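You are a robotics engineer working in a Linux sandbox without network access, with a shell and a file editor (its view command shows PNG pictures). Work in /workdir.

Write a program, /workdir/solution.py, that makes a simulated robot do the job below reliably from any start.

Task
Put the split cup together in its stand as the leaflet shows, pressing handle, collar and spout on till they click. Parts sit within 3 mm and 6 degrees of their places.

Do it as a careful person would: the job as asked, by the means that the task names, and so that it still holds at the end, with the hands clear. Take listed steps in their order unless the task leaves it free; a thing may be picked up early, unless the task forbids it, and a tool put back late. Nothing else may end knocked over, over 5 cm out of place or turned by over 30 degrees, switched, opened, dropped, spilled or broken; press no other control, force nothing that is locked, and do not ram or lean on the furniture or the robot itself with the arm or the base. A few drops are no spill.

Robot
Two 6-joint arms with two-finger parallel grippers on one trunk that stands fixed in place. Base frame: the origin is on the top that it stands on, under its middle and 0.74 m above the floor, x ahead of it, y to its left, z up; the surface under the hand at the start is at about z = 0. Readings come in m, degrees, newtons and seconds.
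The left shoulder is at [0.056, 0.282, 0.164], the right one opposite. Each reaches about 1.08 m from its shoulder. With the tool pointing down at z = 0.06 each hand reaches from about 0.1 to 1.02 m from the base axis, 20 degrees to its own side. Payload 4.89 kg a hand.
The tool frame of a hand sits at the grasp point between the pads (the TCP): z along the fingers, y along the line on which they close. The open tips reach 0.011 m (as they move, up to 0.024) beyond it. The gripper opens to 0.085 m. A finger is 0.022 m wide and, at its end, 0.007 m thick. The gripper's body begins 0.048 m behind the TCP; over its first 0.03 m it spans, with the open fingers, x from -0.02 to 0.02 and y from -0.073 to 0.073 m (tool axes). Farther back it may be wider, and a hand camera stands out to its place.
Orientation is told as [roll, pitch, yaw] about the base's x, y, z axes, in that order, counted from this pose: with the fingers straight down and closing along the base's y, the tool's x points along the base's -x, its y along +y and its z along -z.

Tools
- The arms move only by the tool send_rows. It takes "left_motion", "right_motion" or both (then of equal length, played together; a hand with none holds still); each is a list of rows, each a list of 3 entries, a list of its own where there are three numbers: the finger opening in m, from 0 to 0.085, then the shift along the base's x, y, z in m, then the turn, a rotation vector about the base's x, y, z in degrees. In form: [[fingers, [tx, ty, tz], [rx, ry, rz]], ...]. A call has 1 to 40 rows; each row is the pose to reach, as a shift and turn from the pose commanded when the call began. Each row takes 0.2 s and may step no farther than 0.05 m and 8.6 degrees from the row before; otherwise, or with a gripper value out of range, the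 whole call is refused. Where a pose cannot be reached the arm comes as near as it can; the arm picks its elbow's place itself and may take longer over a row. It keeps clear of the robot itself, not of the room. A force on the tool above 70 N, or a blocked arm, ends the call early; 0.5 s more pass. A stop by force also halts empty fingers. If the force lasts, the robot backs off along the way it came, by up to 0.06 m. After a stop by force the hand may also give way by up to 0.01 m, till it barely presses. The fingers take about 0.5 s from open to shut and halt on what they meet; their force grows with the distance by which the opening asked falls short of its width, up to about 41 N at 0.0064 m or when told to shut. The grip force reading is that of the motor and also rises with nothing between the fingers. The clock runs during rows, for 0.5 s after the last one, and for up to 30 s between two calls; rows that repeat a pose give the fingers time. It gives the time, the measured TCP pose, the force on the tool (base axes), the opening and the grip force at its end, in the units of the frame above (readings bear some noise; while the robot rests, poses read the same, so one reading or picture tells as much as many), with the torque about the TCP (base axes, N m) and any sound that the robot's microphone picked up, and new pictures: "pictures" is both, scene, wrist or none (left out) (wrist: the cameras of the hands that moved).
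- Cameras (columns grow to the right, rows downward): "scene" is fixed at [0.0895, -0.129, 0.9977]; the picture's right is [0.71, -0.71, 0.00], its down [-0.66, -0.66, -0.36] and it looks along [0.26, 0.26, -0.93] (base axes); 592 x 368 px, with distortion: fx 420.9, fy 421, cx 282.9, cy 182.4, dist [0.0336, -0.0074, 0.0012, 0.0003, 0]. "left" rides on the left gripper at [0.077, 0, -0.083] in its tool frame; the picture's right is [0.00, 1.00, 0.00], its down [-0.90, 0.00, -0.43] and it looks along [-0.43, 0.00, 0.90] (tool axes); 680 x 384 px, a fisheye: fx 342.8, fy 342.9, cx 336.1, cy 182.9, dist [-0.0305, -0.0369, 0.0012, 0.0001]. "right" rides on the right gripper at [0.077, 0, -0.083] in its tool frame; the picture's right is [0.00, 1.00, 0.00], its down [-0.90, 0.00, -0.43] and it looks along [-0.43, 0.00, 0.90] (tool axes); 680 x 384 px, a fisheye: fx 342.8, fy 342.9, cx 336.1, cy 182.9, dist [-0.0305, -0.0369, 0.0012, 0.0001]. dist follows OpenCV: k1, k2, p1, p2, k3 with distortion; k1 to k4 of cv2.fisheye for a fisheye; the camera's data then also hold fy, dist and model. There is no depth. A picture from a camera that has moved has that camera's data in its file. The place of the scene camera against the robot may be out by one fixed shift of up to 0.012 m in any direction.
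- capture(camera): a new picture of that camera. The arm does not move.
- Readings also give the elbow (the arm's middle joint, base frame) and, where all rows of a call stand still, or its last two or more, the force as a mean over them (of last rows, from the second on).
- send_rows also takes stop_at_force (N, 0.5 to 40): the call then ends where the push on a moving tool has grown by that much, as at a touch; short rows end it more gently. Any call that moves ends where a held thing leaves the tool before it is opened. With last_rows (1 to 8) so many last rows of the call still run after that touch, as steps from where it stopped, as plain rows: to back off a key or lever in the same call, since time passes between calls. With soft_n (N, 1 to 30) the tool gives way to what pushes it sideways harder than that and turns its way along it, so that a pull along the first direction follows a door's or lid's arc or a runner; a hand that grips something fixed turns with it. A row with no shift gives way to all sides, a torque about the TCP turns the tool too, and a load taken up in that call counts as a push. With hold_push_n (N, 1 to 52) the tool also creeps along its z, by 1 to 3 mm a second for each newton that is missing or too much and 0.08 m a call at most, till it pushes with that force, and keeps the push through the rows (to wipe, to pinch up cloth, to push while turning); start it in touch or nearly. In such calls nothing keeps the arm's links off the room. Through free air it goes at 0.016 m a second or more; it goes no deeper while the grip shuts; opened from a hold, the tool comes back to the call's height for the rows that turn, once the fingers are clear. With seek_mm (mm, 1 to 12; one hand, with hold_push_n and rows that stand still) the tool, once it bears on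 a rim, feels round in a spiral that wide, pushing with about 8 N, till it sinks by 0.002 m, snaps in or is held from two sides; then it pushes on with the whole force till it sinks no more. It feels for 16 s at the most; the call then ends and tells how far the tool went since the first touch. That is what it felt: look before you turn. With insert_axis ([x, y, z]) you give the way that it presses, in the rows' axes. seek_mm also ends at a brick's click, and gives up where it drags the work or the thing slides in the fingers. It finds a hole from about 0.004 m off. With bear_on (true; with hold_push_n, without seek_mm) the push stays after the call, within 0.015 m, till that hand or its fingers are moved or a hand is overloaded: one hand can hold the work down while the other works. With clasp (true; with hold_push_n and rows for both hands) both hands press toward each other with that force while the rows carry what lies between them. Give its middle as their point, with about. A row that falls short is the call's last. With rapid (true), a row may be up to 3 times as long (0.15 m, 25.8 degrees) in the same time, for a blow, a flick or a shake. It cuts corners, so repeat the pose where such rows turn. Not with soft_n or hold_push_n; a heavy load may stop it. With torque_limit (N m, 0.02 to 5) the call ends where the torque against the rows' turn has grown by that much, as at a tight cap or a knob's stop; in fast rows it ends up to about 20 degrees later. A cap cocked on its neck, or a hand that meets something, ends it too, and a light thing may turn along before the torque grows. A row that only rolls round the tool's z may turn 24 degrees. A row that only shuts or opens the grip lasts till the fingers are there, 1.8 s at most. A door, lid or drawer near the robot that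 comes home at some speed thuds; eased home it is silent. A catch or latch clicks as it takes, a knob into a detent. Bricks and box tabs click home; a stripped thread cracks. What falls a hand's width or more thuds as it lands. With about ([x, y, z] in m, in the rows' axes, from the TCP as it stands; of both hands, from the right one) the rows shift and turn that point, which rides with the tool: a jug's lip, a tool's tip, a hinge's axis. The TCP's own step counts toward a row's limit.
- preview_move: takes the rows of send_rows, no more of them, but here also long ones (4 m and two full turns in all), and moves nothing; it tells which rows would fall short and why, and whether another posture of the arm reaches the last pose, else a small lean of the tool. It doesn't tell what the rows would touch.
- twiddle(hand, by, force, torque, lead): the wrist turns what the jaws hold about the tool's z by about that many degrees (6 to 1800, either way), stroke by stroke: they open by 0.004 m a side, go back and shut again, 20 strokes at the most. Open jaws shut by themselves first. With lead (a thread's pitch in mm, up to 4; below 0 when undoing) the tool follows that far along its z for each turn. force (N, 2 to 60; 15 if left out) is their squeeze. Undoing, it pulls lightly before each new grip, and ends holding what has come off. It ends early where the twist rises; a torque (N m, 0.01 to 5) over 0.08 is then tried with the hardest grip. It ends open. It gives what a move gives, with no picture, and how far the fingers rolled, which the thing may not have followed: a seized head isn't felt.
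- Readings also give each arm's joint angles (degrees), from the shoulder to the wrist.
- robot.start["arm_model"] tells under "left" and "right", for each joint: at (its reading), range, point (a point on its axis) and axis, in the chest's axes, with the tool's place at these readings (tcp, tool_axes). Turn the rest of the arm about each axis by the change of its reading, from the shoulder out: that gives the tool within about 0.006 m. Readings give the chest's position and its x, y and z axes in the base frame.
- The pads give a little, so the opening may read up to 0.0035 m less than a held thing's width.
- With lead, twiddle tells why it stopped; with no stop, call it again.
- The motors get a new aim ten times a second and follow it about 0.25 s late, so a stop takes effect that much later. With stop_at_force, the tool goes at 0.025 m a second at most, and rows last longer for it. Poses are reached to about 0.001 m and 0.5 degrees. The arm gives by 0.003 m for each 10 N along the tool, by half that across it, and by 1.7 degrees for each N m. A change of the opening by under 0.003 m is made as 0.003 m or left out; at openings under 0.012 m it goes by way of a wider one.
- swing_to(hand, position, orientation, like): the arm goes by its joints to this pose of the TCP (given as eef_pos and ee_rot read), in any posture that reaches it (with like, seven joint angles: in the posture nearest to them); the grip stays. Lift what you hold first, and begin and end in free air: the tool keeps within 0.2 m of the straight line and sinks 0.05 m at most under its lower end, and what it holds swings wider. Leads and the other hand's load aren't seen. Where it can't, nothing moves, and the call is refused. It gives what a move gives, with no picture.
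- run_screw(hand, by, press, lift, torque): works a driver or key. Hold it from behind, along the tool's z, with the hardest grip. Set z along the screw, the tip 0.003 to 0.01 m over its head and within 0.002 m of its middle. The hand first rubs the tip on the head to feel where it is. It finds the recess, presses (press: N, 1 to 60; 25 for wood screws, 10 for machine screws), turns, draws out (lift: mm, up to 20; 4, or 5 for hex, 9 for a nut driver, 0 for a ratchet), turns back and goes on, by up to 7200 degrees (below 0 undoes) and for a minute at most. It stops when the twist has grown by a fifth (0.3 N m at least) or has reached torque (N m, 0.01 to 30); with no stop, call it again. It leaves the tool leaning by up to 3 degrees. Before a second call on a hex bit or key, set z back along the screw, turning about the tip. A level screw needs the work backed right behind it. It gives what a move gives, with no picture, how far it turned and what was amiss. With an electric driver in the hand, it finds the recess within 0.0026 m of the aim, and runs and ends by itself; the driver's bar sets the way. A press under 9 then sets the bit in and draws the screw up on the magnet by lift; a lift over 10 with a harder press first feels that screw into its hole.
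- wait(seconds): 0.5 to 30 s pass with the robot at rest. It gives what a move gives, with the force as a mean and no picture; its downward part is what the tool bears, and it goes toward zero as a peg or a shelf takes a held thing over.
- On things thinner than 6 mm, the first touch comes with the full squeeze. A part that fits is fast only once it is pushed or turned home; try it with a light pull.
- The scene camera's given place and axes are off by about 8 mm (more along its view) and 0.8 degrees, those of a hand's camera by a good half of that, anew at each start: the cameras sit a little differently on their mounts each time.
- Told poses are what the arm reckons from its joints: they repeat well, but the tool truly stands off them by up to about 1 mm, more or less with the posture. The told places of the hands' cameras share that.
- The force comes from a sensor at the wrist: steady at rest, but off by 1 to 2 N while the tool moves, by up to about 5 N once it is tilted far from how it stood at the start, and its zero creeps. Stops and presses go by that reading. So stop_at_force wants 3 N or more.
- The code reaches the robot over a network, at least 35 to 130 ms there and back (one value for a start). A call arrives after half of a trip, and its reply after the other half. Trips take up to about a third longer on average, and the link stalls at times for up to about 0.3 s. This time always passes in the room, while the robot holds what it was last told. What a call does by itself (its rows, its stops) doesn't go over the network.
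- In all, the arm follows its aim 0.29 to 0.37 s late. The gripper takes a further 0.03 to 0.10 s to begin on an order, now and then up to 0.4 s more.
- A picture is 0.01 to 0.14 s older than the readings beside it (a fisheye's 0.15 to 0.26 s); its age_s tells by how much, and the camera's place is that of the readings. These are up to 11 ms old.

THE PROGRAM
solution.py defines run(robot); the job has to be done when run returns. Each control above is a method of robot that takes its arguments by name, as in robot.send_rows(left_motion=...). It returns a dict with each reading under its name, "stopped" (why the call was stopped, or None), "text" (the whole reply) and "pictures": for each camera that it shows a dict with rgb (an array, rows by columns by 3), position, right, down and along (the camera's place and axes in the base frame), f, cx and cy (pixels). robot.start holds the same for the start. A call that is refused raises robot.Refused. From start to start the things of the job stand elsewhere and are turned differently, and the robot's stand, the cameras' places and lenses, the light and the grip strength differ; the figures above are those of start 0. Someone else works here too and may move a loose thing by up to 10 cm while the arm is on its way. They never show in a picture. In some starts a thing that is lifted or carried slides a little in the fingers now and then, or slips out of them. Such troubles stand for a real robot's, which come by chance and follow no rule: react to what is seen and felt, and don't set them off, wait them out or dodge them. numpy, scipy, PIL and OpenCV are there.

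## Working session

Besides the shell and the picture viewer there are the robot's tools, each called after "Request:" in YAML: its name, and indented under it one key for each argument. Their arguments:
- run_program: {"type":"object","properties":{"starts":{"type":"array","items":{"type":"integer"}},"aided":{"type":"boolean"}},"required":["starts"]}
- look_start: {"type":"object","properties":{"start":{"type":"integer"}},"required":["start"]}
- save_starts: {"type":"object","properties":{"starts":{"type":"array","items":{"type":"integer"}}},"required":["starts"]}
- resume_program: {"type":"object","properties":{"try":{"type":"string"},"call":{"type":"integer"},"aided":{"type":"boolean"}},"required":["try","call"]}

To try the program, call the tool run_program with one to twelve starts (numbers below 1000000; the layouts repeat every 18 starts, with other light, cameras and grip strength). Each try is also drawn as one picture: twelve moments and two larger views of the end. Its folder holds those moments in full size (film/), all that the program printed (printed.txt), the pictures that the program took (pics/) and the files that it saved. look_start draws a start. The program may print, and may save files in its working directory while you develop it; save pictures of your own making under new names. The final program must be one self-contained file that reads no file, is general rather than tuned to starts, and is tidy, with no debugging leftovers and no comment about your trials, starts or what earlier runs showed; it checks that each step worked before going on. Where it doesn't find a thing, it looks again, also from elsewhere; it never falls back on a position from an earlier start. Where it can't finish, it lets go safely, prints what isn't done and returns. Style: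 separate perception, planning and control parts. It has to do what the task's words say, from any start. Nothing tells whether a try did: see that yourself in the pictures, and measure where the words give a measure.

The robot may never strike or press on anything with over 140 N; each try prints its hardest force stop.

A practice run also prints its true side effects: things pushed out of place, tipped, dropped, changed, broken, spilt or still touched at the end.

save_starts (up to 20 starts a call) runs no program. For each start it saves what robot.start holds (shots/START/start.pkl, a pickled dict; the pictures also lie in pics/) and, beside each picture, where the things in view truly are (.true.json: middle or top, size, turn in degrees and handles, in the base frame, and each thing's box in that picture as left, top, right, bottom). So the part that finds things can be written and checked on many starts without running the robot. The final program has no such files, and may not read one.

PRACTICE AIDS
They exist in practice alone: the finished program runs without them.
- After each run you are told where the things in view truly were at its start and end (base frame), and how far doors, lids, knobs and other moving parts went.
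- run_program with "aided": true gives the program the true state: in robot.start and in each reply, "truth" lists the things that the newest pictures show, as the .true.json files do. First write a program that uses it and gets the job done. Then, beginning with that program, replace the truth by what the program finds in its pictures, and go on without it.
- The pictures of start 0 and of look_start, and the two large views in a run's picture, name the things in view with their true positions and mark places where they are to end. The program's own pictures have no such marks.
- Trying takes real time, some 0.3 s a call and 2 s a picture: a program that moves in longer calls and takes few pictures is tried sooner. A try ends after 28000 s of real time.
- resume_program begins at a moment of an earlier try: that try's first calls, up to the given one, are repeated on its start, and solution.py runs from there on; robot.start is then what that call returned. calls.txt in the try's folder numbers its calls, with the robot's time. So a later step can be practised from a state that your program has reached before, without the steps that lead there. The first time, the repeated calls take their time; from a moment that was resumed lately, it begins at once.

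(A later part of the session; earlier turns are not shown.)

```bash
cd /workdir && cat src/30_search.py src/40_scene.py src/50_arm.py
```

```text
# ======================================================================================
# Perception, part 2: finding a part anywhere in the pictures
# ======================================================================================

def unexplained(view, colour, known, inside):
    """Where the picture has this colour within the working area, less the grippers and the known things."""
    height, width = view.lit.shape
    rays = view.rays(np.stack(np.meshgrid(np.arange(1, width, 3), np.arange(1, height, 3)), -1))
    expected = view.cast(rays.reshape(-1, 3), [*known, *view.grippers])[2].reshape(rays.shape[:2])

    def mask(cells):
        cells = cv2.dilate(cells.astype(np.uint8), np.ones((3, 3), np.uint8))
        return np.kron(cells, np.ones((3, 3), np.uint8))[:height, :width] > 0

    area = mask(inside(view.on_level(rays, 0.01)) | inside(view.on_level(rays, 0.1)))
    explained = mask(np.isin(expected, (colour, "black")))
    if colour == "white":
        brightness = view.rgb[..., 1]
        explained |= mask(expected == "grey") & (brightness < 0.8 * np.median(brightness[view.lit > 0]))
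    match = likeness(cv2.GaussianBlur(view.rgb, (0, 0), 0.8), colour)
    return (match * area * view.lit * ~explained).astype(np.float32)


def seeds(view, match, shape, most=5):
    """Rays to the densest patches of a colour map, at the size that the shape would have."""
    size = view.camera.focal[0] * shape.radius / view.eye[2]
    dense = cv2.GaussianBlur(cv2.medianBlur(match, 3), (0, 0), 0.5 * size)
    rays = []
    while len(rays) < most and dense.max() > 0.04:
        spot = cv2.minMaxLoc(dense)[3]
        rays.append(view.rays(spot))
        cv2.circle(dense, spot, int(1.5 * size), 0, -1)
    return rays


class Window:
    """A small pinhole picture of a colour map round a spot, in which a shape's outline is slid about."""
    CELLS = 22

    def __init__(self, view, match, spot, shape, known):
        self.view, self.shape, self.spot = view, shape, spot
        ray, cell = unit(spot - view.eye), 1.2 * shape.radius / np.linalg.norm(spot - view.eye) / self.CELLS
        right = unit(np.cross(ray, view.pose[:3, 1]))
        u, v = np.meshgrid(*2 * [np.arange(-2 * self.CELLS, 2 * self.CELLS + 1) * cell])
        rays = unit(ray + u[..., None] * right + v[..., None] * np.cross(ray, right))
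        self.match = sample(match, view.pixels(view.eye + rays))
        self.rays = rays[self.CELLS:-self.CELLS, self.CELLS:-self.CELLS]
        self.open_to = view.cast(self.rays.reshape(-1, 3), known)[0] + 15 * MM

    def slide(self, attitude):
        """The best score of the outline in this attitude, and the ray on which it is reached."""
        placed = [(self.shape, centred(self.shape, attitude, self.spot))]
        depth, _, colour, _ = cast(self.view.eye, self.rays.reshape(-1, 3), placed)
        covered = colour == self.shape.colour
        whole, inner = (mask.reshape(self.rays.shape[:2]).astype(np.float32)
                        for mask in (covered, covered & (depth < self.open_to)))
        rim = cv2.dilate(whole, np.ones((7, 7), np.uint8)) - whole
        scores = cv2.matchTemplate(self.match, (inner - rim) / max(inner.sum(), 1), cv2.TM_CCORR)
        _, score, _, (column, row) = cv2.minMaxLoc(scores)
        return score * inner.sum() ** 0.15 / self.CELLS ** 0.3, self.rays[row, column]


def centred(shape, attitude, spot):
    """The shape's pose in this attitude with its middle on the spot."""
    return moved(attitude, spot - carry(attitude, shape.middle))


def resting_guesses(view, kind, known, inside):
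    """Scored rough poses of a part at rest, from how well its outline covers the picture's patches of its colour."""
    shape = SHAPES[kind]
    match = unexplained(view, shape.colour, known, inside)
    for ray, (rest, period) in itertools.product(seeds(view, match, shape), RESTS[kind]):
        attitudes, height = [turn(Z, yaw) @ rest for yaw in range(0, period, 15)], carry(rest, shape.middle)[2]
        window = Window(view, match, view.on_level(ray, height), shape, [])
        score, nearer = max(map(window.slide, attitudes[::2]), key=lambda slid: slid[0])
        if score > 0.2:
            slid = list(map(Window(view, match, view.on_level(nearer, height), shape, []).slide, attitudes))
            for k, (score, best) in enumerate(slid):
                if score >= max(0.3, slid[k - 1][0], slid[(k + 1) % len(slid)][0]):
                    yield score, centred(shape, attitudes[k], view.on_level(best, height))


def crossing(views, rays):
    """Where two rays come nearest to each other, and by how much they miss."""
    lengths = np.linalg.lstsq(np.column_stack([rays[0], -rays[1]]), views[1].eye - views[0].eye, rcond=None)[0]
    ends = [view.eye + length * ray for view, length, ray in zip(views, lengths, rays)]
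    return np.mean(ends, 0), np.linalg.norm(ends[0] - ends[1])


def tumbled_guesses(views, kind, known, inside):
    """Scored rough poses of a part that may lie anyhow, from two pictures."""
    shape, count = SHAPES[kind], 110
    attitudes = [turn(Z, 137.5 * k) @ turn(Y, np.arccos(1 - (2 * k + 1) / count) / DEG) @ turn(Z, spin)
                 for k in range(count) for spin in range(0, RESTS[kind][0][1], 20)]
    matches = [unexplained(view, shape.colour, known, inside) for view in views]
    for rays in itertools.product(*[seeds(view, match, shape, 3) for view, match in zip(views, matches)]):
        spot, miss = crossing(views, rays)
        if miss < 0.6 * shape.radius and -0.02 < spot[2] < 0.18:
            for some in (attitudes[::7], attitudes):
                windows, found = [Window(view, match, spot, shape, known) for view, match in zip(views, matches)], []
                for attitude in some:
                    scores, best = zip(*[window.slide(attitude) for window in windows])
                    middle, miss = crossing(views, best)
                    found.append((np.mean(scores) - miss / shape.radius, middle, attitude))
                score, spot, _ = max(found, key=lambda guess: guess[0])
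                if score < 0.15:
                    break
            else:
                yield from ((score, centred(shape, attitude, middle))
                            for score, middle, attitude in found if score > 0.15)


def agreement(views, body, others):
    """For each colour of the body that is in sight, how well the pictures have it there."""
    matches = defaultdict(list)
    for view in views:
        points = carry(body.seen_in(view), body.shape.flesh)
        pixels = view.pixels(points)[None]
        _, _, colour, owner = view.cast(unit(points - view.eye), [body, *others, *view.grippers])
        seen = (owner == 0) & (sample(view.lit, pixels, cv2.INTER_NEAREST)[0] > 0)
        for name in set(colour[seen]):
            matches[name].extend(likeness(sample(view.rgb, pixels)[0, seen & (colour == name)], name))
    return {name: np.mean(values) for name, values in matches.items() if len(values) >= 8}


def shows(view, body, others):
    return agreement([view], body, others).get(body.shape.colour, 0) > 0.3


def merit(views, body, others):
    """How well a fitted body's edges and colours agree with the pictures."""
    return body.fidelity * body.evidence ** 0.25 * (1 + min(agreement(views, body, others).values(), default=0))


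def same_place(a, b, shape):
    return np.linalg.norm(carry(a, shape.corners) - carry(b, shape.corners), axis=1).max() < 0.3 * shape.radius


def borne_out(kind, guesses, first, views, known, spread, tries):
    """Fits the best guesses to the pictures that gave them and then to all. Yields the parts that stand up to it."""
    tried = []
    for _, pose in sorted(guesses, key=lambda guess: -guess[0]):
        if len(tried) < tries and not any(same_place(pose, other, SHAPES[kind]) for other in tried):
            tried.append(pose)
            body = Body(kind, pose).expect_resting(*spread)
            fit(first, [body], known, COARSE)
            if body.support > 0.35 and len(views) > len(first):
                fit(views, [body], known, FINE)
            if body.support > 0.45 and body.evidence > 30 and any(shows(view, body, known) for view in first):
                yield body


def look_alike(kind):
    """A turn of the part that leaves it looking much the same though it would no longer fit, or None."""
    spin = {"collar": turn(X, 180), "long divider": turn(Y, 90), "medium divider": turn(Y, 90)}.get(kind)
    middle = pose_of(SHAPES[kind].middle)
    return None if spin is None else middle @ spin @ inverse(middle)


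def likelier_pose(body, views, others):
    """The body's pose or, if the pictures fit that clearly better, its look-alike."""
    spin = look_alike(body.kind)
    if spin is None:
        return body.pose
    trials = [Body(body.kind, pose, body.hand).expect_resting(2, 2, 2, 2) for pose in (body.pose, body.pose @ spin)]
    for trial in trials:
        fit(views, [trial], others, FINE)
    return trials[1].pose if trials[1].fidelity > trials[0].fidelity + 0.025 else body.pose


def search(kind, views, known, inside, mislaid=False, hints=()):
    """The part of this kind that the pictures bear out best, or None.

    A part is taken to be at rest, unless it is mislaid: then it may lie anyhow, or at one of the hinted poses.
    """
    found, sightings = [], 0
    for view in views:
        if sightings < 2 or mislaid:
            guesses = resting_guesses(view, kind, known, inside)
            bodies = list(borne_out(kind, guesses, [view], views, known, (6, 10, 10, 4), 6))
            found, sightings = found + bodies, sightings + bool(bodies)
    if mislaid:
        found += borne_out(kind, [(1, pose) for pose in hints], views, views, known, (3, 3, 2, 4), len(hints))
        plainest = sorted(views, key=lambda view: -unexplained(view, SHAPES[kind].colour, known, inside).sum())
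        for pair in itertools.combinations(plainest, 2):
            found += borne_out(kind, tumbled_guesses(pair, kind, known, inside), pair, views, known, (12, 12, 8, 8), 30)
            if any(body.support > 0.6 for body in found):
                break
    found = [body for body in found if inside(body.middle)]
    best = max(found, key=lambda body: merit(views, body, known), default=None)
    if best is not None and mislaid:
        best.pose = likelier_pose(best, views, known)
    return best


def calibrate(views, stand, inside):
    """Fits the stand and the cameras' mounts to pictures from several sides."""
    cameras = list({id(view.camera): view.camera for view in views}.values())
    traces = []
    for view in views:
        alone = search("stand", [view], [], inside)
        if alone is not None and np.all(np.array(apart(alone.pose, stand.pose)) < (0.04, 10)):
            traces += [replace(edges, body=stand) for edges in fit([view], [alone], reaches=(2,))]
    stand.pose = pose_of([*stand.pose[:2, 3], BOARD_THICKNESS + STAND_HEIGHT]) @ turn(Z, heading(stand.pose[:3, 0]))
    stand.expect_resting(0.1, 5, 20, 0.5)
    for camera in cameras:
        camera.expect((0.4, 0.4, 0.4, 3, 3, 3))
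    for tolerance in (40, 20, 10, 5, 3):
        adjust(traces, [stand, *cameras], tolerance)
    used = [edges.view for edges in traces]
    fit(used, [stand], reaches=SETTLED, loose=cameras + [view.sway.expect(SWAY) for view in used])


# ======================================================================================
# Perception, part 3: what is known of the scene
# ======================================================================================

KIT = ("cup", "collar", "handle", "spout", "lid", "long divider", "medium divider", "medium divider",
       "short divider", "short divider")


def swaying(views, scale=2):
    return [view.sway.expect(scale * np.array(SWAY), prior=np.eye(4)) for view in views]


def best_start(kind, hand, poses, views, others, spread, frame):
    """Fits a part from each of the poses and returns the best fit. The first pose is favoured."""
    trials = [Body(kind, pose, hand).expect(spread, frame) for pose in poses]
    for trial in trials:
        fit(views, [trial], others, COARSE)
    merits = [merit(views, trial, others) for trial in trials]
    merits[0] *= 1.1
    return trials[int(np.argmax(merits))].pose


class Scene:
    """The stand and what is fixed with it, the loose parts, the fitted ones and the one in a hand."""

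    def __init__(self):
        self.stand = self.held = self.last_seen = None
        self.fixtures, self.loose, self.fitted = [Body("mast", np.eye(4))], [], []
        self.fallen = set()

    def bodies(self, without=None):
        return [body for body in (*self.fixtures, *self.loose, *self.fitted) if body is not without]

    def in_sight(self, *without):
        """All that can hide something in a picture."""
        bodies = [body for body in (*self.bodies(), self.held) if body not in (None, *without)]
        return [body for body in bodies if body.shape.colour != "room"]

    def load(self, hand):
        return self.held if self.held and self.held.hand == hand else None

    def mate(self, kind):
        return next(body for body in (self.stand, *self.fitted) if body.kind == kind)

    def inside(self, points):
        """Whether points lie over the part of the table where the kit can be."""
        if self.stand is None:
            return (points[..., 0] > 0.05) & (points[..., 0] < 0.65) & (np.abs(points[..., 1]) < 0.6)
        local = carry(inverse(self.stand.pose), points)
        return (np.abs(local[..., 0] - 0.03) < 0.58) & (local[..., 1] > -0.4) & (local[..., 1] < 0.21)

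    def anchor(self, stand):
        self.stand, self.last_seen = stand.expect(None), stand.middle
        self.fixtures[1:] = [stand, Body("board", stand.pose), Body("room", stand.pose)]

    def missing(self):
        known = Counter(body.kind for body in (*self.loose, *self.fitted, self.held) if body)
        return list((Counter(KIT) - known).elements())

    def find(self, kind, views, **options):
        """Adds a part of this kind to the loose ones, if the pictures show one that isn't known yet."""
        part = search(kind, views, self.in_sight(), self.inside, **options)
        if part is not None:
            corners = carry(part.pose, part.shape.corners)
            sunk = min(body.shape.clearance(carry(inverse(body.pose), corners), np.zeros(len(corners)), 0)
                       for body in self.fixtures)
            part.pose = moved(part.pose, -sunk * Z)
            part.views = [view for view in views if shows(view, part, self.in_sight())]
            self.loose.append(part)

    def forget(self, part, where):
        self.loose, self.fitted = ([body for body in group if body is not part] for group in (self.loose, self.fitted))
        self.held, self.last_seen = None if part is self.held else self.held, where

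    def track(self, part, view):
        """Brings a part at rest up to date from a new picture. Returns whether the picture bears it out."""
        others = self.in_sight(part, self.held)
        trial = Body(part.kind, part.pose).expect_resting(1.5, 2, 2.5, 1)
        fit([view], [trial], others, FINE)
        if trial.support < 0.4 or not shows(view, trial, others):
            return False
        earlier = [old for old in part.views[-3:] if shows(old, trial, others)]
        part.pose, part.views = trial.pose, earlier + [view]
        fit(part.views, [part.expect_resting(2, 3, 3, 1.5)], others, FINE, swaying(earlier, 1))
        return True

    def gauge_held(self, views, mate=None, afresh=False):
        """Measures the held part, and the part that takes it, against the stand. Returns whether it was seen.

        Afresh, it also tries the poses into which the part may have slid in the fingers.
        """
        held, spread, pads = self.held, (1.5, 4, 1.5, 3, 1, 3), shift(z=15 * MM)
        if afresh:
            slid = [shift(z=drop * MM) @ pads @ turn(Y, angle) @ inverse(pads) @ held.pose
                    for drop in (0, 7) for angle in (0, -9, 9, -20, 20, -33, 33)]
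            held.pose = best_start(held.kind, held.hand, slid, views, self.in_sight(held), spread, pads)
        bodies = [held.expect(spread, pads)] + ([self.stand] if mate else [])
        if mate not in (None, self.stand):
            bodies.append(mate.expect_resting(0.15, 1.2, 1, 0.3, mate.seat))
        fit(views, bodies, self.in_sight(*bodies), COARSE, swaying(views) if mate else [])
        if afresh and held.kind in self.fallen:
            held.pose = likelier_pose(held, views, self.in_sight(held))
        return held.support > 0.4 and held.evidence > 15

    def gauge_placed(self, part, views):
        """A part that was let go over its seat, as the pictures show it there or on the way down, or None."""
        others, highest = self.in_sight(part), (part.pose - part.seat)[2, 3] + 3 * MM
        starts = [moved(part.seat, height * Z) for height in np.arange(0, highest, 7 * MM)]
        pose = best_start(part.kind, None, starts, views, others, (2, 2, 2, 1.5, 1.5, 4), pose_of(part.middle))
        found = Body(part.kind, pose).expect_resting(2, 2, 1.5, 4)
        fit(views, [found, self.stand], self.in_sight(part, self.stand), FINE, swaying(views))
        coloured = agreement(views, found, others).get(part.shape.colour, 0) > 0.4
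        return found if coloured and found.support > 0.25 and found.evidence > 15 else None


# ======================================================================================
# Planning, part 1: the arms' kinematics and bulk
# ======================================================================================

HANDS = ("left", "right")
OTHER = {"left": "right", "right": "left"}
WIDE = 0.085


class Arm:
    """One arm, built from the model that the robot tells. Its links are chains of balls."""

    def __init__(self, model, chest):
        self.real = [k for k, axis in enumerate(model["axis"]) if np.any(axis)]
        self.at = np.array(model["at"])[self.real]
        self.low, self.high = np.array(model["range"])[self.real].T + [[5], [-5]]
        self.points = carry(chest, np.array(model["point"])[self.real])
        self.axes = unit(np.array(model["axis"])[self.real]) @ chest[:3, :3].T
        self.tool_at = chest @ pose_of(model["tcp"], Rotation.from_matrix(np.transpose(model["tool_axes"])).as_matrix())
        self.screws = np.zeros((6, 4, 4))
        self.screws[:, :3, :3] = np.cross(self.axes[:, None], np.eye(3)).transpose(0, 2, 1)
        self.screws[:, :3, 3] = -np.cross(self.axes, self.points)
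        self.link, self.centres, self.radii = self.bulk()

    def bulk(self):
        base, shoulder, elbow, wrist, roll, _ = self.points
        out, pitch, hand = unit(shoulder - base), unit(roll - wrist), self.tool_at[:3, 2]
        cross = roll + self.axes[4] * (self.axes[4] @ (self.tool_at[:3, 3] - roll))
        upper_end = elbow + out * (out @ (shoulder - elbow))
        chains = [
            (0, base - 0.13 * Z, base, 0.078), (1, base, base + 0.17 * out, 0.08), (1, shoulder, upper_end, 0.05),
            (1, elbow, upper_end + 0.02 * out, 0.068),
            (2, elbow, wrist, 0.045), (2, wrist - 0.035 * pitch, wrist, 0.048),
            (3, wrist, roll, 0.045), (3, roll - 0.3 * (cross - roll), roll, 0.048), (4, roll, cross, 0.045),
            (4, cross - 0.03 * hand, cross, 0.048), (5, cross, cross + 0.08 * hand, 0.043)]
        balls = [(link, centre, radius) for link, start, end, radius in chains
                 for centre in np.linspace(start, end, int(np.linalg.norm(end - start) / (0.6 * radius)) + 2)]
        hand_balls = [((0, 0, -0.125), 0.048), ((0.08, 0, -0.1), 0.028), ((-0.04, 0, -0.1), 0.03),
                      *[((0, side * y, z), radius) for side in (-1, 1)
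                        for y, z, radius in ((0.045, -0.07, 0.04), (0.04, -0.03, 0.035), (0.025, 0.005, 0.03))]]
        balls += [(6, carry(self.tool_at, centre), radius) for centre, radius in hand_balls]
        return (np.array(column) for column in zip(*balls))

    def frames(self, joints):
        """How each link has moved from the posture in which the model was told."""
        angles = ((joints - self.at) * DEG)[:, None, None]
        steps = np.eye(4) + np.sin(angles) * self.screws + (1 - np.cos(angles)) * (self.screws @ self.screws)
        return np.array(list(itertools.accumulate(steps, np.matmul)))

    def tool(self, joints):
        return self.frames(joints)[5] @ self.tool_at

    def balls(self, joints):
        frames = self.frames(joints)[np.minimum(self.link, 5)]
        return np.einsum("nij,nj->ni", frames[:, :3, :3], self.centres) + frames[:, :3, 3]

    def first_guess(self, pose):
        """The starting posture, swung toward the pose and with the hand rolled as it asks."""
        joints = self.at.copy()
        here, there = (carry(p, -0.24 * Z) - self.points[0] for p in (self.tool_at, pose))
        aside = (self.points[4] - self.points[0]) @ self.axes[1]
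        slant = [np.arcsin(np.clip(aside / np.hypot(*v[:2]), -1, 1)) / DEG for v in (here, there)]
        joints[0] += wrap(heading(there) - slant[1] - heading(here) + slant[0]) * self.axes[0, 2]
        axes = self.tool(joints)[:3, :3].T @ pose[:3, :3]
        roll = np.arctan2(axes[1, 0] - axes[0, 1], axes[0, 0] + axes[1, 1]) / DEG
        joints[5] += roll * np.sign(self.axes[5] @ self.tool_at[:3, 2])
        return joints

    def solve(self, pose, near=None):
        """Joint angles that reach the pose, continuing from near if given; None if there are none."""
        joints = self.first_guess(pose) if near is None else near.copy()
        for _ in range(25):
            frames = self.frames(joints)
            tool = frames[5] @ self.tool_at
            error = np.r_[pose[:3, 3] - tool[:3, 3], 0.15 * np.cross(tool[:3, :3].T, pose[:3, :3].T).sum(0)]
            if np.linalg.norm(error) < 0.05 * MM:
                if near is None:
                    joints[5] = wrap(joints[5])
                return joints if np.all((joints > self.low) & (joints < self.high)) and 15 < joints[4] < 165 else None
            axes = np.einsum("nij,nj->ni", frames[:, :3, :3], self.axes)
            points = np.einsum("nij,nj->ni", frames[:, :3, :3], self.points) + frames[:, :3, 3]
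            jacobian = np.hstack([np.cross(axes, tool[:3, 3] - points), 0.3 * axes]).T
            step = jacobian.T @ np.linalg.solve(jacobian @ jacobian.T + 1e-4 * np.eye(6), error) / DEG
            joints += step * min(1, 25 / np.abs(step).max())
        return None

    def self_clearance(self, centres):
        """How far the wrist and hand are from the upper arm, and the hand from the forearm."""
        gaps = cdist(centres, centres) - self.radii[:, None] - self.radii
        return min(gaps[self.link <= 1][:, self.link >= 3].min(), gaps[self.link == 2][:, self.link == 6].min())
```

```bash
cd /workdir && cat src/55_grasps.py src/70_control.py
```

```text
# ======================================================================================
# Planning, part 2: the leaflet's steps, and the ways to hold and press each part
# ======================================================================================

@dataclass
class Step:
    kind: str
    mate: str               # what takes the part
    seats: list             # where it may end in the mate's frame; all of them look the same
    entry: float            # the height over its seat at which it first meets what takes it
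    let_go: float = 0.0     # the height from which it slides home by itself
    clicks: bool = False

    @property
    def deep_enough(self):
        """The height over its seat under which the part is surely in."""
        return max(self.let_go + 2.5 * MM, 0.55 * self.entry * self.clicks)


def groove(kind, offset):
    """A divider's step. It fits either way round and either way up."""
    flips = (np.eye(4), shift(z=75 * MM) @ turn(X, 180))
    seats = [shift(0, offset * MM, 4 * MM) @ turn(Z, yaw) @ flip for yaw in (0, 180) for flip in flips]
    return Step(kind, "cup", seats, 76 * MM, let_go=20 * MM)


def any_yaw(height):
    return [shift(z=height * MM) @ turn(Z, yaw) for yaw in range(0, 360, 30)]


LEAFLET = [
    Step("cup", "stand", [np.eye(4)], 20 * MM),
    groove("long divider", 0),
    groove("medium divider", 13), groove("medium divider", -13),
    groove("short divider", 26), groove("short divider", -26),
    Step("handle", "cup", [shift(56.7 * MM, 0, 36 * MM)], 24 * MM, clicks=True),
    Step("collar", "cup", any_yaw(72), 8 * MM, clicks=True),
    Step("spout", "cup", [shift(-56.3 * MM, 0, 36 * MM)], 28 * MM, clicks=True),
    Step("lid", "collar", any_yaw(9), 7 * MM),
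]


def nearest_seat(step, seats, pose):
    """The seat that takes the least turning from this pose; a round part needs none about its axis."""
    seat = min(seats, key=lambda seat: apart(seat, pose)[1])
    return seat @ turn(Z, heading((inverse(seat) @ pose)[:3, 0])) if step.kind in ("collar", "lid") else seat


def off_seat(step, seat, pose):
    """How far the part's middle is over its seat and to the side of it, and by what angle the part is turned."""
    offset = carry(pose, SHAPES[step.kind].middle) - carry(seat, SHAPES[step.kind].middle)
    return offset[2], np.hypot(*offset[:2]), apart(seat, pose)[1]


def is_in(step, seats, pose, highest):
    """Whether a part at this pose is in line with a seat and no higher over it than this."""
    height, aside, angle = off_seat(step, nearest_seat(step, seats, pose), pose)
    return -4 * MM < height < highest and aside < 2.5 * MM and angle < 4


@dataclass(eq=False)
class Grasp:
    pose: np.ndarray        # the tool in the part's frame
    width: float
    opening: float
    cost: float = 0.0


ALL_ROUND = range(0, 360, 15)


def pinches(point, across, approach, width, depths, leans=(0,), cost=0.0, spare=9):
    """Grasps at a point, in mm, with the tips this far beyond it. The camera may be on either side."""
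    grasps = []
    for depth, lean, side in itertools.product(depths, leans, (1, -1)):
        along, closing = turn(across, lean)[:3, :3] @ unit(approach), side * unit(across)
        origin = np.array(point) * MM + along * (depth * MM - fingertip(width * MM))
        pose = pose_of(origin, np.column_stack([np.cross(closing, along), closing, along]))
        grasps.append(Grasp(pose, width * MM, min((width + spare) * MM, WIDE), cost + (depths[0] - depth) / 20))
    return grasps


def radial(angle):
    return turn(Z, angle)[:3, 0]


def grasps_of(kind):
    """Batches of grasps; those that hold the part best cost least."""
    fan = (0, -15, 15, -30, 30, -45, 45)
    if kind == "cup":
        for side in (1, -1):
            yield pinches((0, side * 40.9, 70), Y, -Z, 4.7, [10], fan)
        for x, width in ((57, 20), (-57, 16)):
            yield pinches((x, 0, 46), Y, -Z, width, [7], ALL_ROUND, 0.5)
        yield pinches((-57, 0, 46), Z, X, 28, [7], ALL_ROUND, 0.5)
        yield pinches((57, 0, 30.3), Z, X, 59.5, [7], ALL_ROUND, 0.5)
        yield pinches((56, 0, 10), Y, Z, 6, [8], fan, 0.5)
    elif kind == "handle":
        for z in (-3, -10):
            yield pinches((44.45, 0, z), X, -Z, 14.5, [6, 3, 0, -2.5], ALL_ROUND, abs(z) / 40)
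            yield pinches((44.45, 0, z), Y, -Z, 17.2, [5], ALL_ROUND, 0.1)
        for x in (21, 15, 27):
            yield pinches((x, 0, 29), Z, X, 10, [6, 3, 0, -2.5], ALL_ROUND, abs(x - 21) / 40)
            yield pinches((x, 0, 29), Y, -Z, 18, [6], ALL_ROUND, 0.1)
    elif kind == "collar":
        for angle in range(0, 360, 30):
            yield pinches(40.4 * radial(angle) + 12 * Z, radial(angle), -Z, 15, [3.5], fan[:3])
            yield pinches(40.4 * radial(angle) + 8 * Z, radial(angle), Z, 15, [6], fan[:3], 0.2)
            yield pinches(41 * radial(angle) + 8 * Z, Z, -radial(angle), 16, [6], fan[:5], 0.5)
    elif kind == "spout":
        for side in (1, -1):
            yield pinches((2, side * 14.9, 62.5), (-0.204, side * 0.979, 0), -Z, 3, [3.2], fan[:3])
            yield pinches((-19, side * 6, 60.4), Z, -side * Y, 10.5, [5, 2], fan, 0.7)
        for across, approach, width in ((X, Y, 14), (Y, X, 15.4)):
            yield pinches((0, 0, 36), across, approach, width, [6, 3, 0], ALL_ROUND, 0.5)
            yield pinches((0, 0, 10), across, approach, 9, [4, 1], ALL_ROUND, 0.8)
    elif kind == "lid":
        for angle in range(0, 180, 30):
            yield pinches((0, 0, 28), radial(angle), -Z, 23.4, [10, 5], ALL_ROUND, spare=14)
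            yield pinches((0, 0, 8.5), radial(angle), Z, 78.2, [5, 2], fan[:3], 0.5)
        for angle in range(0, 360, 30):
            yield pinches(29 * radial(angle) + 5 * Z, Z, -radial(angle), 10, [6], cost=0.5)
    else:
        length = 2 * SHAPES[kind].high[0] / MM
        for side, aside in itertools.product((1, -1), (0, 15, -15)):
            yield pinches((aside, 0, 37.5 + side * 29.5), Y, -side * Z, 3, [8], fan, abs(aside) / 30)
            yield pinches((side * (length / 2 - 8), 0, 37.5 + aside), Y, -side * X, 3, [8], fan, 0.3 + abs(aside) / 30)
            for across, width in ((X, length), (Z, 75)):
                yield pinches(37.5 * Z + 1.2 * aside * np.cross(across, Y), across, side * Y, width, [9, 5, 2.2],
                              fan[:5], 0.3 + abs(aside) / 100, spare=14)


def clear_of_part(kind, grasp):
    """Whether the open gripper has room at this grasp, with no corner of the part poking into it."""
    part, gripper = [Body(kind, np.eye(4))], hand_bodies(grasp.pose, grasp.opening)
    return clearances(gripper, part, 2 * MM)[0] > 1.5 * MM and clearances(part, gripper, 2 * MM)[0] > -MM


@functools.lru_cache(maxsize=None)
def usable_grasps(kind):
    return [grasp for batch in grasps_of(kind) for grasp in batch if clear_of_part(kind, grasp)]


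def presses_of(kind):
    """Ways to set the fingertips on top of a seated part."""
    if kind == "collar":
        return [press for angle in range(0, 180, 30)
                for press in pinches((0, 0, 16), radial(angle), -Z, 72, [0], spare=0)]
    if kind == "spout":
        return pinches((4, 0, 67.3), Y, -Z, 21, [0], spare=0)
    top = (3.5, 0, 34) if kind == "handle" else (0, 0, SHAPES[kind].high[2] / MM)
    return [] if kind == "cup" else [press for across in (X, Y) for press in pinches(top, across, -Z, 0, [0], spare=0)]


def touches_of(part):
    """Ways to bring the shut fingertips just over a part as it lies; those over its middle cost least."""
    eye, points = part.middle + Z, carry(part.pose, part.shape.flesh)
    rays = unit(points[:20] - eye)
    tops = eye + rays * cast(eye, rays, [(part.shape, part.pose)])[0][:, None]
    for top, yaw, lean in itertools.product(tops, range(0, 360, 30), (0, 25, -25, 50, -50)):
        attitude = turn(Z, yaw) @ turn(Y, 180 + lean)
        tool = moved(attitude, top + 4 * MM * Z - carry(attitude, (-np.sign(lean) * 11 * MM, 0, fingertip(0))))
        yield Grasp(inverse(part.pose) @ tool, 0.0, 0.0, np.hypot(*(top - points.mean(0))[:2]) / (20 * MM))


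# ======================================================================================
# Control: turning poses into rows, and reading the robot
# ======================================================================================

class Mishap(Exception):
    """A move went wrong in a way that a new look and a new plan may mend."""


class NoWay(Mishap):
    """A move was not begun, as no clear way was found for it."""


class Stuck(Exception):
    """The job can't be carried further."""


class Driver:
    """Sends the moves. It listens for a click, and keeps an estimate of each hand's commanded pose, its aim."""
    STEP, TURN = 35 * MM, 6.5

    def __init__(self, robot):
        self.robot, self.reading = robot, robot.start
        self.opening = {hand: min(self.gap(hand), WIDE) for hand in HANDS}
        self.aim = {hand: self.tool(hand) for hand in HANDS}
        self.gripping, self.clicked, self.blocked_at = set(), False, {hand: [] for hand in HANDS}
        chest = pose_of(robot.start["chest position"], np.transpose(robot.start["chest axes"]))
        self.arms = {hand: Arm(robot.start["arm_model"][hand], chest) for hand in HANDS}

    def tool(self, hand):
        axes = Rotation.from_euler("xyz", self.reading[hand + "_ee_rot"], degrees=True).as_matrix()
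        return pose_of(self.reading[hand + "_eef_pos"], axes * [-1, 1, -1])

    def joints(self, hand):
        return np.array(self.reading[hand + "_joint angles"])[self.arms[hand].real]

    def gap(self, hand):
        return self.reading[hand + "_finger_gap"]

    def holds(self, hand):
        return hand in self.gripping and self.gap(hand) > 1.2 * MM

    def note(self, reading):
        self.reading = reading
        heard = [line for line in reading["text"].splitlines() if line.startswith("heard")]
        self.clicked |= any("snap" in line or "click" in line for line in heard)

    def send(self, hand, poses, **options):
        """One call with a row for each pose. Returns why it was stopped, or None."""
        aim = self.aim[hand]
        rows = [[self.opening[hand], (pose[:3, 3] - aim[:3, 3]).tolist(),
                 Rotation.from_matrix(pose[:3, :3] @ aim[:3, :3].T).as_rotvec(degrees=True).tolist()] for pose in poses]
        try:
            self.note(self.robot.send_rows(**{hand + "_motion": rows}, **options))
        except self.robot.Refused as refusal:
            raise Mishap(f"a move was refused: {refusal}") from None
        distance, angle = apart(self.tool(hand), poses[-1])
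        followed = not self.reading["stopped"] and distance < 2 * MM and angle < 1.5
        self.aim[hand] = between(poses[-1], self.tool(hand), 0.35 if followed else 1)
        return self.reading["stopped"]

    def rows_along(self, hand, path, step):
        """Poses for the rows of a move along the path, which starts and ends gently."""
        path = [self.aim[hand], *path]
        legs = [max(np.divide(apart(a, b), (step, self.TURN))) + 1e-6 for a, b in zip(path, path[1:])]
        lengths = np.cumsum([0, *legs])
        count = int(lengths[-1]) + 3
        speeds = np.minimum(np.minimum(np.arange(1, count + 1), np.arange(count, 0, -1)), 2.5)
        speeds = np.r_[speeds[:count // 2], np.full(max(0, int(np.ceil(lengths[-1] - speeds.sum() / 2.5))), 2.5),
                       speeds[count // 2:]]
        marks = np.interp(np.cumsum(speeds) * lengths[-1] / speeds.sum(), lengths, np.arange(len(path)))
        return [between(path[int(m)], path[min(int(m) + 1, len(path) - 1)], m % 1) for m in marks]

    def follow(self, hand, path, step=STEP, **options):
        """Moves along the path in as few calls as the limits allow. Returns why it was stopped, or None."""
        rows = self.rows_along(hand, path, step)
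        while rows:
            count = len(list(itertools.takewhile(lambda pose: apart(self.aim[hand], pose)[1] < 120, rows[:38])))
            stopped = self.send(hand, rows[:count] + 2 * [rows[count - 1]], **options)
            if hand in self.gripping and not self.holds(hand):
                raise Mishap("the part slipped out of the fingers")
            if stopped:
                return stopped
            distance, angle = apart(self.tool(hand), rows[count - 1])
            if distance > 10 * MM or angle > 4:
                return "the arm fell short"
            rows = rows[count:]
        return None

    def move(self, hand, path, step=STEP):
        """Moves along a path that should be free. If it runs into something, it comes a little way back."""
        way = [self.aim[hand], *path]
        stopped = self.follow(hand, path, step) if path else None
        if stopped and "blocked" in stopped:
            self.blocked_at[hand].append(self.joints(hand))
            reached = int(np.argmin([np.divide(apart(pose, self.tool(hand)), (step, self.TURN)).sum() for pose in way]))
            self.follow(hand, way[max(reached - 4, 0):max(reached, 1)][::-1], 10 * MM)
        if stopped:
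            raise Mishap(f"the {hand} arm did not get through ({stopped})")

    def back_off(self, hand, distance=STANDOFF):
        """Draws the empty hand back along its fingers; the robot may stop once as they come free."""
        goal = backed_off(self.aim[hand], distance)
        if self.follow(hand, [goal], 10 * MM):
            self.move(hand, [goal], 10 * MM)

    def trim(self, hand, tool, point):
        """Creeps on till the point, which rides with the tool, reads as where this tool pose puts it."""
        self.move(hand, [tool], 4 * MM)
        for _ in range(4):
            error = carry(tool, point) - carry(self.tool(hand), point)
            if np.hypot(*error[:2]) < 0.25 * MM:
                return
            self.send(hand, 2 * [moved(self.aim[hand], 0.7 * error * [1, 1, 0])])

    def feel(self, hand, way, force, step=5 * MM):
        """Shifts the tool slowly by this vector. Returns whether it met something first."""
        stopped = self.follow(hand, [moved(self.aim[hand], way)], step, stop_at_force=force)
        if stopped and not any(word in stopped for word in ("force", "blocked")):
            raise Mishap(stopped)
        return bool(stopped)

    def fingers(self, hand, opening):
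        self.opening[hand] = float(opening)
        self.gripping.discard(hand)
        self.send(hand, 3 * [self.aim[hand]])

    def grip(self, hand):
        self.fingers(hand, 0)
        self.gripping.add(hand)

    def push(self, hand, force):
        """Presses along the fingers with the force for a few seconds."""
        self.send(hand, 15 * [self.aim[hand]], hold_push_n=force)

    def wipe(self, hand, way, force):
        """Shifts the tool slowly by this vector while it bears down with the force."""
        self.follow(hand, [moved(self.aim[hand], way)], 4 * MM, hold_push_n=force, insert_axis=[0, 0, -1])

    def seek(self, hand):
        """Feels round for the way down with what the hand holds. Returns how far it sank."""
        before = self.tool(hand)[2, 3]
        self.send(hand, 3 * [self.aim[hand]], hold_push_n=8, seek_mm=3, insert_axis=[0, 0, -1])
        return before - self.tool(hand)[2, 3]

    def rest(self):
        self.note(self.robot.wait(seconds=0.5))

    def pictures(self, hands):
        """Lets the arms come to rest, then takes these hands' pictures."""
        self.rest()
        return [np.asarray(self.robot.capture(camera=hand)["pictures"][hand]["rgb"]) for hand in hands]
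```

```bash
cd /workdir && cat src/60_planner.py
```

```text
# ======================================================================================
# Planning, part 3: postures, routes, grasps and viewpoints that keep clear of things
# ======================================================================================

STANDOFF, LIFT, HOVER, CRUISE = 50 * MM, 45 * MM, 6 * MM, 0.13
HORIZON, SLACK, MOST_LEAN, EASY_REACH = 15 * MM, 4 * MM, 65, 0.68


def backed_off(tool, distance=STANDOFF):
    return tool @ shift(z=-distance)


def raised(pose, height):
    return moved(pose, height * Z)


def lean_of(tool):
    return angle_between(tool[:3, 2], -Z)


def camera_pose(target, azimuth, slant, distance, offset=0):
    """A camera that sees the target along a line this far from the vertical, offset degrees toward the fingers."""
    level = turn(Z, azimuth)
    sight = (level @ turn(Y, -slant))[:3, :3] @ -Z
    axes = (level @ turn(Y, offset - slant))[:3, :3] @ np.column_stack([Y, X, -Z])
    return pose_of(target - distance * sight, axes)


def hand_bodies(tool, gap, load=None):
    """A gripper at this pose and what it holds, as bodies in the base frame."""
    return [Body("gripper", tool, shape=gripper_shape(gap))] + ([Body(load.kind, tool @ load.pose)] if load else [])


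def clearances(movers, bodies, horizon=HORIZON):
    """For each body, how far the movers are from it, if that is under the horizon."""
    least = np.full(len(bodies), horizon)
    for mover, (k, body) in itertools.product(movers, enumerate(bodies)):
        local, shape = inverse(body.pose) @ mover.pose, mover.shape
        if body.shape.clearance(carry(local, [shape.middle]), np.array([shape.radius]), horizon) < horizon:
            least[k] = body.shape.clearance(carry(local, shape.skin), np.zeros(len(shape.skin)), least[k])
    return least


def refuges_of(arm):
    """Postures in which an arm can wait: first in front of its shoulder, then higher and farther to its own side."""
    base, side = arm.points[0] * [1, 1, 0], np.sign(arm.points[0, 1])
    tools = [pose_of(base) @ turn(Z, side * swing) @ shift(0.36, -side * 0.135, height) @ turn(Y, 180)
             for swing in (0, 20, 50, 85) for height in (0.27, 0.42)]
    return [joints for joints in map(arm.solve, tools) if joints is not None]


@dataclass
class Handover:
    """The giver holds the part at this pose, and the other hand takes it with this grasp."""
    pose: np.ndarray
    grasp: Grasp


class Planner:
    def __init__(self, driver, scene, cameras):
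        self.driver, self.scene, self.cameras, self.arms = driver, scene, cameras, driver.arms
        self.refuges = {hand: refuges_of(arm) for hand, arm in self.arms.items()}
        self.spurned = Counter()

    # ---- postures ----

    def arms_gap(self, hand, joints, other_joints, close=False):
        """How much more than they need the two arms keep apart. If close, the grippers are left to a finer test."""
        arm, other = self.arms[hand], self.arms[OTHER[hand]]
        gaps = cdist(arm.balls(joints), other.balls(other_joints)) - arm.radii[:, None] - other.radii
        return gaps[~(close & (arm.link == 6)[:, None] & (other.link == 6))].min() - 12 * MM

    def link_gaps(self, hand, joints, bodies):
        """How far the links keep from each body, from each other and from where they have been blocked before."""
        arm = self.arms[hand]
        centres, links = arm.balls(joints), (arm.link > 0) & (arm.link < 6)
        gaps = [body.shape.clearance(carry(inverse(body.pose), centres[links]), arm.radii[links], SLACK)
                for body in bodies]
        gaps += [(np.abs(joints - blocked)[:3].max() - 3) * 5 * MM for blocked in self.driver.blocked_at[hand]]
        return np.array([*gaps, arm.self_clearance(centres) + SLACK])

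    def posture(self, hand, tool, gap, bodies, margin, near=None):
        """Joint angles that put the tool there with the margin all round the gripper, or None."""
        joints = self.arms[hand].solve(tool, near)
        if (joints is None or self.link_gaps(hand, joints, bodies).min() < SLACK
                or np.any(clearances(hand_bodies(tool, gap), bodies, 2 * margin) < margin)):
            return None
        return joints

    def can_make_way(self, hand, joints):
        """Whether the other arm has somewhere to wait while this one is in the posture."""
        other = OTHER[hand]
        return any(self.arms_gap(hand, joints, refuge) > SLACK
                   and self.link_gaps(other, refuge, self.scene.fixtures).min() > 0 for refuge in self.refuges[other])

    # ---- grasps ----

    def can_grasp(self, hand, grasp, pose, bodies, lift=LIFT):
        """Whether the hand can come to this grasp of a part so placed, and raise it or lower it there."""
        tool = pose @ grasp.pose
        joints = self.posture(hand, tool, grasp.opening, bodies, 1.2 * MM) if lean_of(tool) < MOST_LEAN else None
        return joints is not None and self.can_make_way(hand, joints) and all(
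            self.posture(hand, there, grasp.opening, bodies, 1.2 * MM, joints) is not None
            for there in (backed_off(tool), backed_off(tool, STANDOFF / 3), raised(tool, lift), raised(tool, lift / 3)))

    def awkwardness(self, hand, tool):
        """A cost for a leaning tool, a long reach and a wrist that is rolled far round."""
        to_base = (self.arms[hand].points[0] - tool[:3, 3]) * [1, 1, 0]
        roll = angle_between(tool[:3, 0], to_base)
        return (lean_of(tool) / 45) ** 2 + 3 * np.linalg.norm(to_base) + (roll / 180) ** 2

    def options(self, hands, grasps, poses):
        """Tuples of cost, hand, grasp and pose for holding a part at one of the poses, cheapest first."""
        def cost(hand, grasp, pose):
            return grasp.cost + self.spurned[hand, grasp] + self.awkwardness(hand, pose @ grasp.pose)

        ways = [(hand, grasp, pose) for hand, grasp, pose in itertools.product(hands, grasps, poses)
                if lean_of(pose @ grasp.pose) < MOST_LEAN]
        return sorted(((cost(*way), *way) for way in ways), key=lambda option: option[0])

    def can_fit(self, hand, grasp, step, seat, bodies):
        return self.can_grasp(hand, grasp, raised(seat, step.let_go), bodies, step.entry - step.let_go + 15 * MM)

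    def seats_for(self, hand, grasp, step, seats, pose):
        """Yields the seats to which the hand can bring the part from this pose with this grasp, best first."""
        options = sorted(self.options([hand], [grasp], seats), key=lambda o: o[0] + apart(o[3], pose)[1] / 120)
        return (seat for *_, seat in options if self.can_fit(hand, grasp, step, seat, self.scene.bodies()))

    def ways_to_pick(self, part, step, seats):
        """Yields pairs of hand and grasp: some that can fit the part, some that can pass it on, then any others."""
        bodies = self.scene.bodies(part)
        picks = self.options(HANDS, usable_grasps(part.kind), [part.pose])
        direct = sorted(((cost + onward + apart(part.pose, seat)[1] / 120, hand, grasp, seat)
                         for cost, hand, grasp, _ in picks
                         for onward, _, _, seat in self.options([hand], [grasp], seats)), key=lambda option: option[0])

        @functools.lru_cache(maxsize=None)
        def can_pick(hand, grasp):
            return self.can_grasp(hand, grasp, part.pose, bodies)

        def fitting(hands):
            return ((hand, grasp) for _, hand, grasp, seat in direct
                    if hand in hands and can_pick(hand, grasp) and self.can_fit(hand, grasp, step, seat, bodies))

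        def lifting(hands):
            return ((hand, grasp) for _, hand, grasp, _ in picks if hand in hands and can_pick(hand, grasp))

        def passing(hands):
            ways = itertools.islice(lifting(hands), 12)
            return (way for way in ways if next(self.handovers(*way, step, seats, bodies), None))

        near = {hand for hand, arm in self.arms.items() if np.hypot(*(part.middle - arm.points[0])[:2]) < EASY_REACH}
        for hands, ways in (*itertools.product((near, set(HANDS) - near), (fitting, passing)), (HANDS, lifting)):
            yield from itertools.islice(ways(hands), 3)

    def shifts_for(self, part):
        """Level shifts that slide a part on the table past all else, those that leave it most room first."""
        def gaps(way, height):
            slid = Body(part.kind, moved(part.pose, way + height * Z))
            return clearances([slid], self.scene.bodies(part), height)

        def room(way):
            reach = min(np.hypot(*(part.middle + way - arm.points[0])[:2]) for arm in self.arms.values())
            return gaps(way, 40 * MM).sum() - max(0.3 - reach, reach - 0.55, 0)

        least = gaps(np.zeros(3), 2 * MM) - 1.5 * MM
        ways = [length * radial(angle) for length in (0.08, 0.04) for angle in range(0, 360, 20)]
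        return sorted((way for way in ways if self.scene.inside(part.middle + way)
                       and all(np.all(gaps(way * k / 8, 2 * MM) > least) for k in range(1, 9))), key=room, reverse=True)

    def ways_to_drag(self, part):
        """For some pairs of hand and touch, the best shift by which they can drag a part that lies on the table."""
        bodies, ways = self.scene.bodies(part), {}
        shifts = self.shifts_for(part) if carry(part.pose, part.shape.corners)[:, 2].min() < 0.03 else []
        touches = ((hand, touch) for _, hand, touch, _ in self.options(HANDS, list(touches_of(part)), [part.pose])
                   if clear_of_part(part.kind, touch) and self.can_grasp(hand, touch, part.pose, bodies))
        for way, (hand, touch) in itertools.product(shifts, itertools.islice(touches, 15)):
            if len(ways) < 4 and all(self.can_grasp(hand, touch, moved(part.pose, way * k / 3), bodies) for k in (3, 2, 1)):
                ways.setdefault((hand, touch), way)
        return ways

    def choose_press(self, part):
        """The nearest hand that can press on a fitted part, and how. None if there is none."""
        def effort(hand, press):
            return np.divide(apart(self.driver.tool(hand), part.pose @ press.pose), (0.1, 100)).sum()

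        options = sorted(itertools.product(HANDS, presses_of(part.kind)), key=lambda option: effort(*option))
        return next((option for option in options if self.can_grasp(*option, part.seat, self.scene.bodies(part))), None)

    def free_spots(self, kind, pose):
        """Poses in this attitude at which a part can be set down on the board clear of all else."""
        pose = raised(pose, BOARD_THICKNESS - carry(pose, SHAPES[kind].corners)[:, 2].min())
        for x, y in itertools.product((-0.15, 0.14, -0.22, 0.26), (-0.07, 0, 0.07)):
            place = carry(self.scene.stand.pose, (x, y, 0))
            spot = moved(pose, (place - carry(pose, SHAPES[kind].middle)) * [1, 1, 0])
            if clearances([Body(kind, raised(spot, HORIZON + MM))], self.scene.bodies()).min() >= HORIZON:
                yield spot

    def handovers(self, giver, hold, step, seats, bodies):
        """Yields ways for the other hand to take the part in mid-air with a grasp that can fit it."""
        taker = OTHER[giver]

        def coming_to(grasp):
            return [body for back in (0, 15 * MM) for body in hand_bodies(backed_off(grasp.pose, back), grasp.opening)]

        def posture_at(hand, tool):
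            joints = self.posture(hand, tool, WIDE, bodies, 20 * MM)
            return None if joints is None or self.arms[hand].solve(backed_off(tool), joints) is None else joints

        giving, tried = hand_bodies(hold.pose, hold.width) + coming_to(hold), set()
        for _, _, grasp, seat in self.options([taker], usable_grasps(step.kind), seats):
            if (grasp in tried or angle_between(grasp.pose[:3, 2], hold.pose[:3, 2]) < 55
                    or clearances(coming_to(grasp), giving).min() < SLACK
                    or not self.can_fit(taker, grasp, step, seat, bodies)):
                continue
            tried.add(grasp)
            for pose in self.meetings(giver, hold, grasp):
                postures = posture_at(giver, pose @ hold.pose), posture_at(taker, pose @ grasp.pose)
                if all(joints is not None for joints in postures) and self.arms_gap(giver, *postures, True) > SLACK:
                    yield Handover(pose, grasp)
                    break

    def meetings(self, giver, hold, grasp):
        """Poses of a part high over the board at which each hand comes to it from its own side."""
        ways = hold.pose[:3, 2], grasp.pose[:3, 2]
        across = unit(ways[0] - ways[1])
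        onward = ways[0] + ways[1] + 0.05 * np.cross(across, hold.pose[:3, 1])
        sideways = -np.sign(self.arms[giver].points[0, 1]) * Y
        axes = Rotation.align_vectors([sideways, -Z], [across, unit(onward)], weights=[np.inf, 1])[0].as_matrix()
        for pitch, roll, x, yaw in itertools.product((-20, -50, 10), (0, 20, -20), (0.36, 0.44), (0, 25, -25)):
            yield shift(x, 0, 0.23) @ turn(Z, yaw) @ turn(Y, pitch) @ turn(X, roll) @ pose_of(axes=axes)

    # ---- routes ----

    def climb(self, hand, joints, gap, load, height):
        """Yields postures that raise the tool till all that it carries is above the height, as far as it reaches."""
        arm = self.arms[hand]
        tool = arm.tool(joints)
        rise = height - min(carry(body.pose, body.shape.corners)[:, 2].min() for body in hand_bodies(tool, gap, load))
        for level in np.linspace(0, rise, int(rise / (15 * MM)) + 2)[1:] if rise > 0 else ():
            joints = arm.solve(raised(tool, level), joints)
            if joints is None:
                return
            yield joints

    @staticmethod
    def swing(postures):
        """Close-set postures on straight lines in joint space through these."""
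        path = []
        for a, b in zip(postures, postures[1:]):
            count = int(np.abs(b - a) @ [0.7, 0.7, 0.6, 0.3, 0.3, 0.15] / 1.5) + 1
            path += [a + (b - a) * (k + 1) / count for k in range(count)]
        return path

    def detours(self, hand, start, goal):
        """Yields lists of postures to pass through on the way, the plainest first."""
        arm, random = self.arms[hand], np.random.default_rng(0)
        behind = [arm.solve(backed_off(arm.tool(joints), 0.08), joints) for joints in (start, goal)]
        yield from ([], [joints for joints in behind if joints is not None], self.refuges[hand][:1])
        for _ in range(25):
            midway = start + random.uniform(0.2, 0.8, 6) * (goal - start)
            via = arm.solve(moved(arm.tool(midway), random.uniform((-0.15, -0.15, 0), (0.15, 0.15, 0.2))), midway)
            if via is not None:
                yield [via]

    def route(self, hand, goal, other_joints=None):
        """Tool poses on a clear way to the goal posture, over the top of things; None if there is none."""
        driver, arm, other = self.driver, self.arms[hand], OTHER[hand]
        start, other_joints = driver.joints(hand), driver.joints(other) if other_joints is None else other_joints
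        if np.abs(goal - start).max() < 0.3:
            return []
        load = self.scene.load(hand)
        gap = driver.gap(hand) if load else driver.opening[hand]
        other_hand = hand_bodies(self.arms[other].tool(other_joints), driver.gap(other), self.scene.load(other))
        bodies = self.scene.bodies() + other_hand

        def hand_room(joints):
            return clearances(hand_bodies(arm.tool(joints), gap, load), bodies)

        def arm_room(joints):
            return np.r_[self.link_gaps(hand, joints, bodies), self.arms_gap(hand, joints, other_joints, close=True)]

        def is_free(joints):
            return np.all(arm_room(joints) >= arm_margins) and np.all(hand_room(joints) >= hand_margins)

        if min(hand_room(goal).min(), arm_room(goal).min()) < 0:
            return None
        tightest = np.minimum(hand_room(start), hand_room(goal))
        hand_margins, arm_margins = np.minimum(0.7 * tightest, tightest - MM), np.minimum(arm_room(start) - MM, 0)
        distance, angle = apart(arm.tool(start), arm.tool(goal))
        heights = (0,) * int(distance < 0.04 and angle < 20) + (CRUISE, CRUISE + 0.04, CRUISE + 0.1)
        climbs = [[[joints, *itertools.takewhile(is_free, self.climb(hand, joints, gap, load, height))]
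                   for joints in (start, goal)] for height in heights]
        for via, (up, down) in itertools.product(self.detours(hand, start, goal), climbs):
            across = self.swing([up[-1], *via, down[-1]])
            if all(is_free(joints) for first in (4, 2, 0, 1, 3) for joints in across[first::5]):
                return [arm.tool(joints) for joints in up[1:] + across + down[-2::-1]]
        return None

    def trip(self, hand, goal, *later):
        """Pairs of hand and route that take the arm to the goal posture; None if there is no way.

        The other arm goes first, if it has to make way for that or for the later postures.
        """
        other, giving = OTHER[hand], self.scene.load(OTHER[hand]) is not None
        for waiting in [self.driver.joints(other)] + ([] if giving else self.refuges[other]):
            if all(self.arms_gap(hand, joints, waiting, close=giving) > 0 for joints in (goal, *later)):
                retreat = self.route(other, waiting)
                route = None if retreat is None else self.route(hand, goal, waiting)
                if route is not None:
                    return [(other, retreat), (hand, route)]
        return None

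    # ---- viewpoints ----

    def lookout(self, hand, target, azimuth, slant, distance, offset=0):
        """A clear posture for such a look at the target, or None."""
        tool = camera_pose(target, azimuth, slant, distance, offset) @ inverse(self.cameras[hand].pose)
        return self.posture(hand, tool, WIDE, self.scene.bodies(), 20 * MM)

    def bearings(self, target):
        """Pairs of hand and azimuth for a look at the target, the handiest first."""
        bases = {hand: arm.points[0] for hand, arm in self.arms.items()}
        return [(hand, heading(target - bases[hand]) + swing)
                for hand in sorted(HANDS, key=lambda hand: np.linalg.norm(target - bases[hand]))
                for swing in (30, -30, 60, -60, 0, 90, -90, 135, -135, 180)]

    def watching(self, hand, tools, gap, shape, pose):
        """Postures from which the hand sees a part that the other hand works on at these tool poses, best first."""
        worker, now = OTHER[hand], self.driver.joints(hand)
        working = [joints for joints in (self.arms[worker].solve(tool) for tool in tools) if joints is not None]
        points = carry(pose, shape.flesh[:60])
        target, first_eye = points.mean(0), (tools[0] @ self.cameras[worker].pose)[:3, 3]
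        placed = [(shape, pose), (gripper_shape(gap), tools[0])]
        placed += [(body.shape, body.pose) for body in self.scene.bodies()]

        def worth(joints):
            camera = self.arms[hand].tool(joints) @ self.cameras[hand].pose
            eye = camera[:3, 3]
            if angle_between(camera[:3, 2], target - eye) > 20:
                return -1
            seen = np.mean(cast(eye, unit(points - eye), placed)[3] == 0)
            crossing = abs(np.sin((heading(eye - target) - heading(first_eye - target)) * DEG))
            return (seen * (0.4 + 0.6 * min(crossing, 0.8)) * (0.25 / np.linalg.norm(eye - target)) ** 0.5
                    - np.abs(joints - now).sum() / 3000 + 0.1 * (joints is now))

        ahead = heading(target - self.arms[hand].points[0])
        options = [self.lookout(hand, target, ahead + swing, slant, distance, 6)
                   for swing in range(-100, 101, 20) for slant in (45, 60) for distance in (0.24, 0.3)]
        options = [joints for joints in options + [now] if joints is not None
                   and all(self.arms_gap(hand, joints, other) > SLACK for other in working)]
        return sorted(options, key=worth, reverse=True)
```

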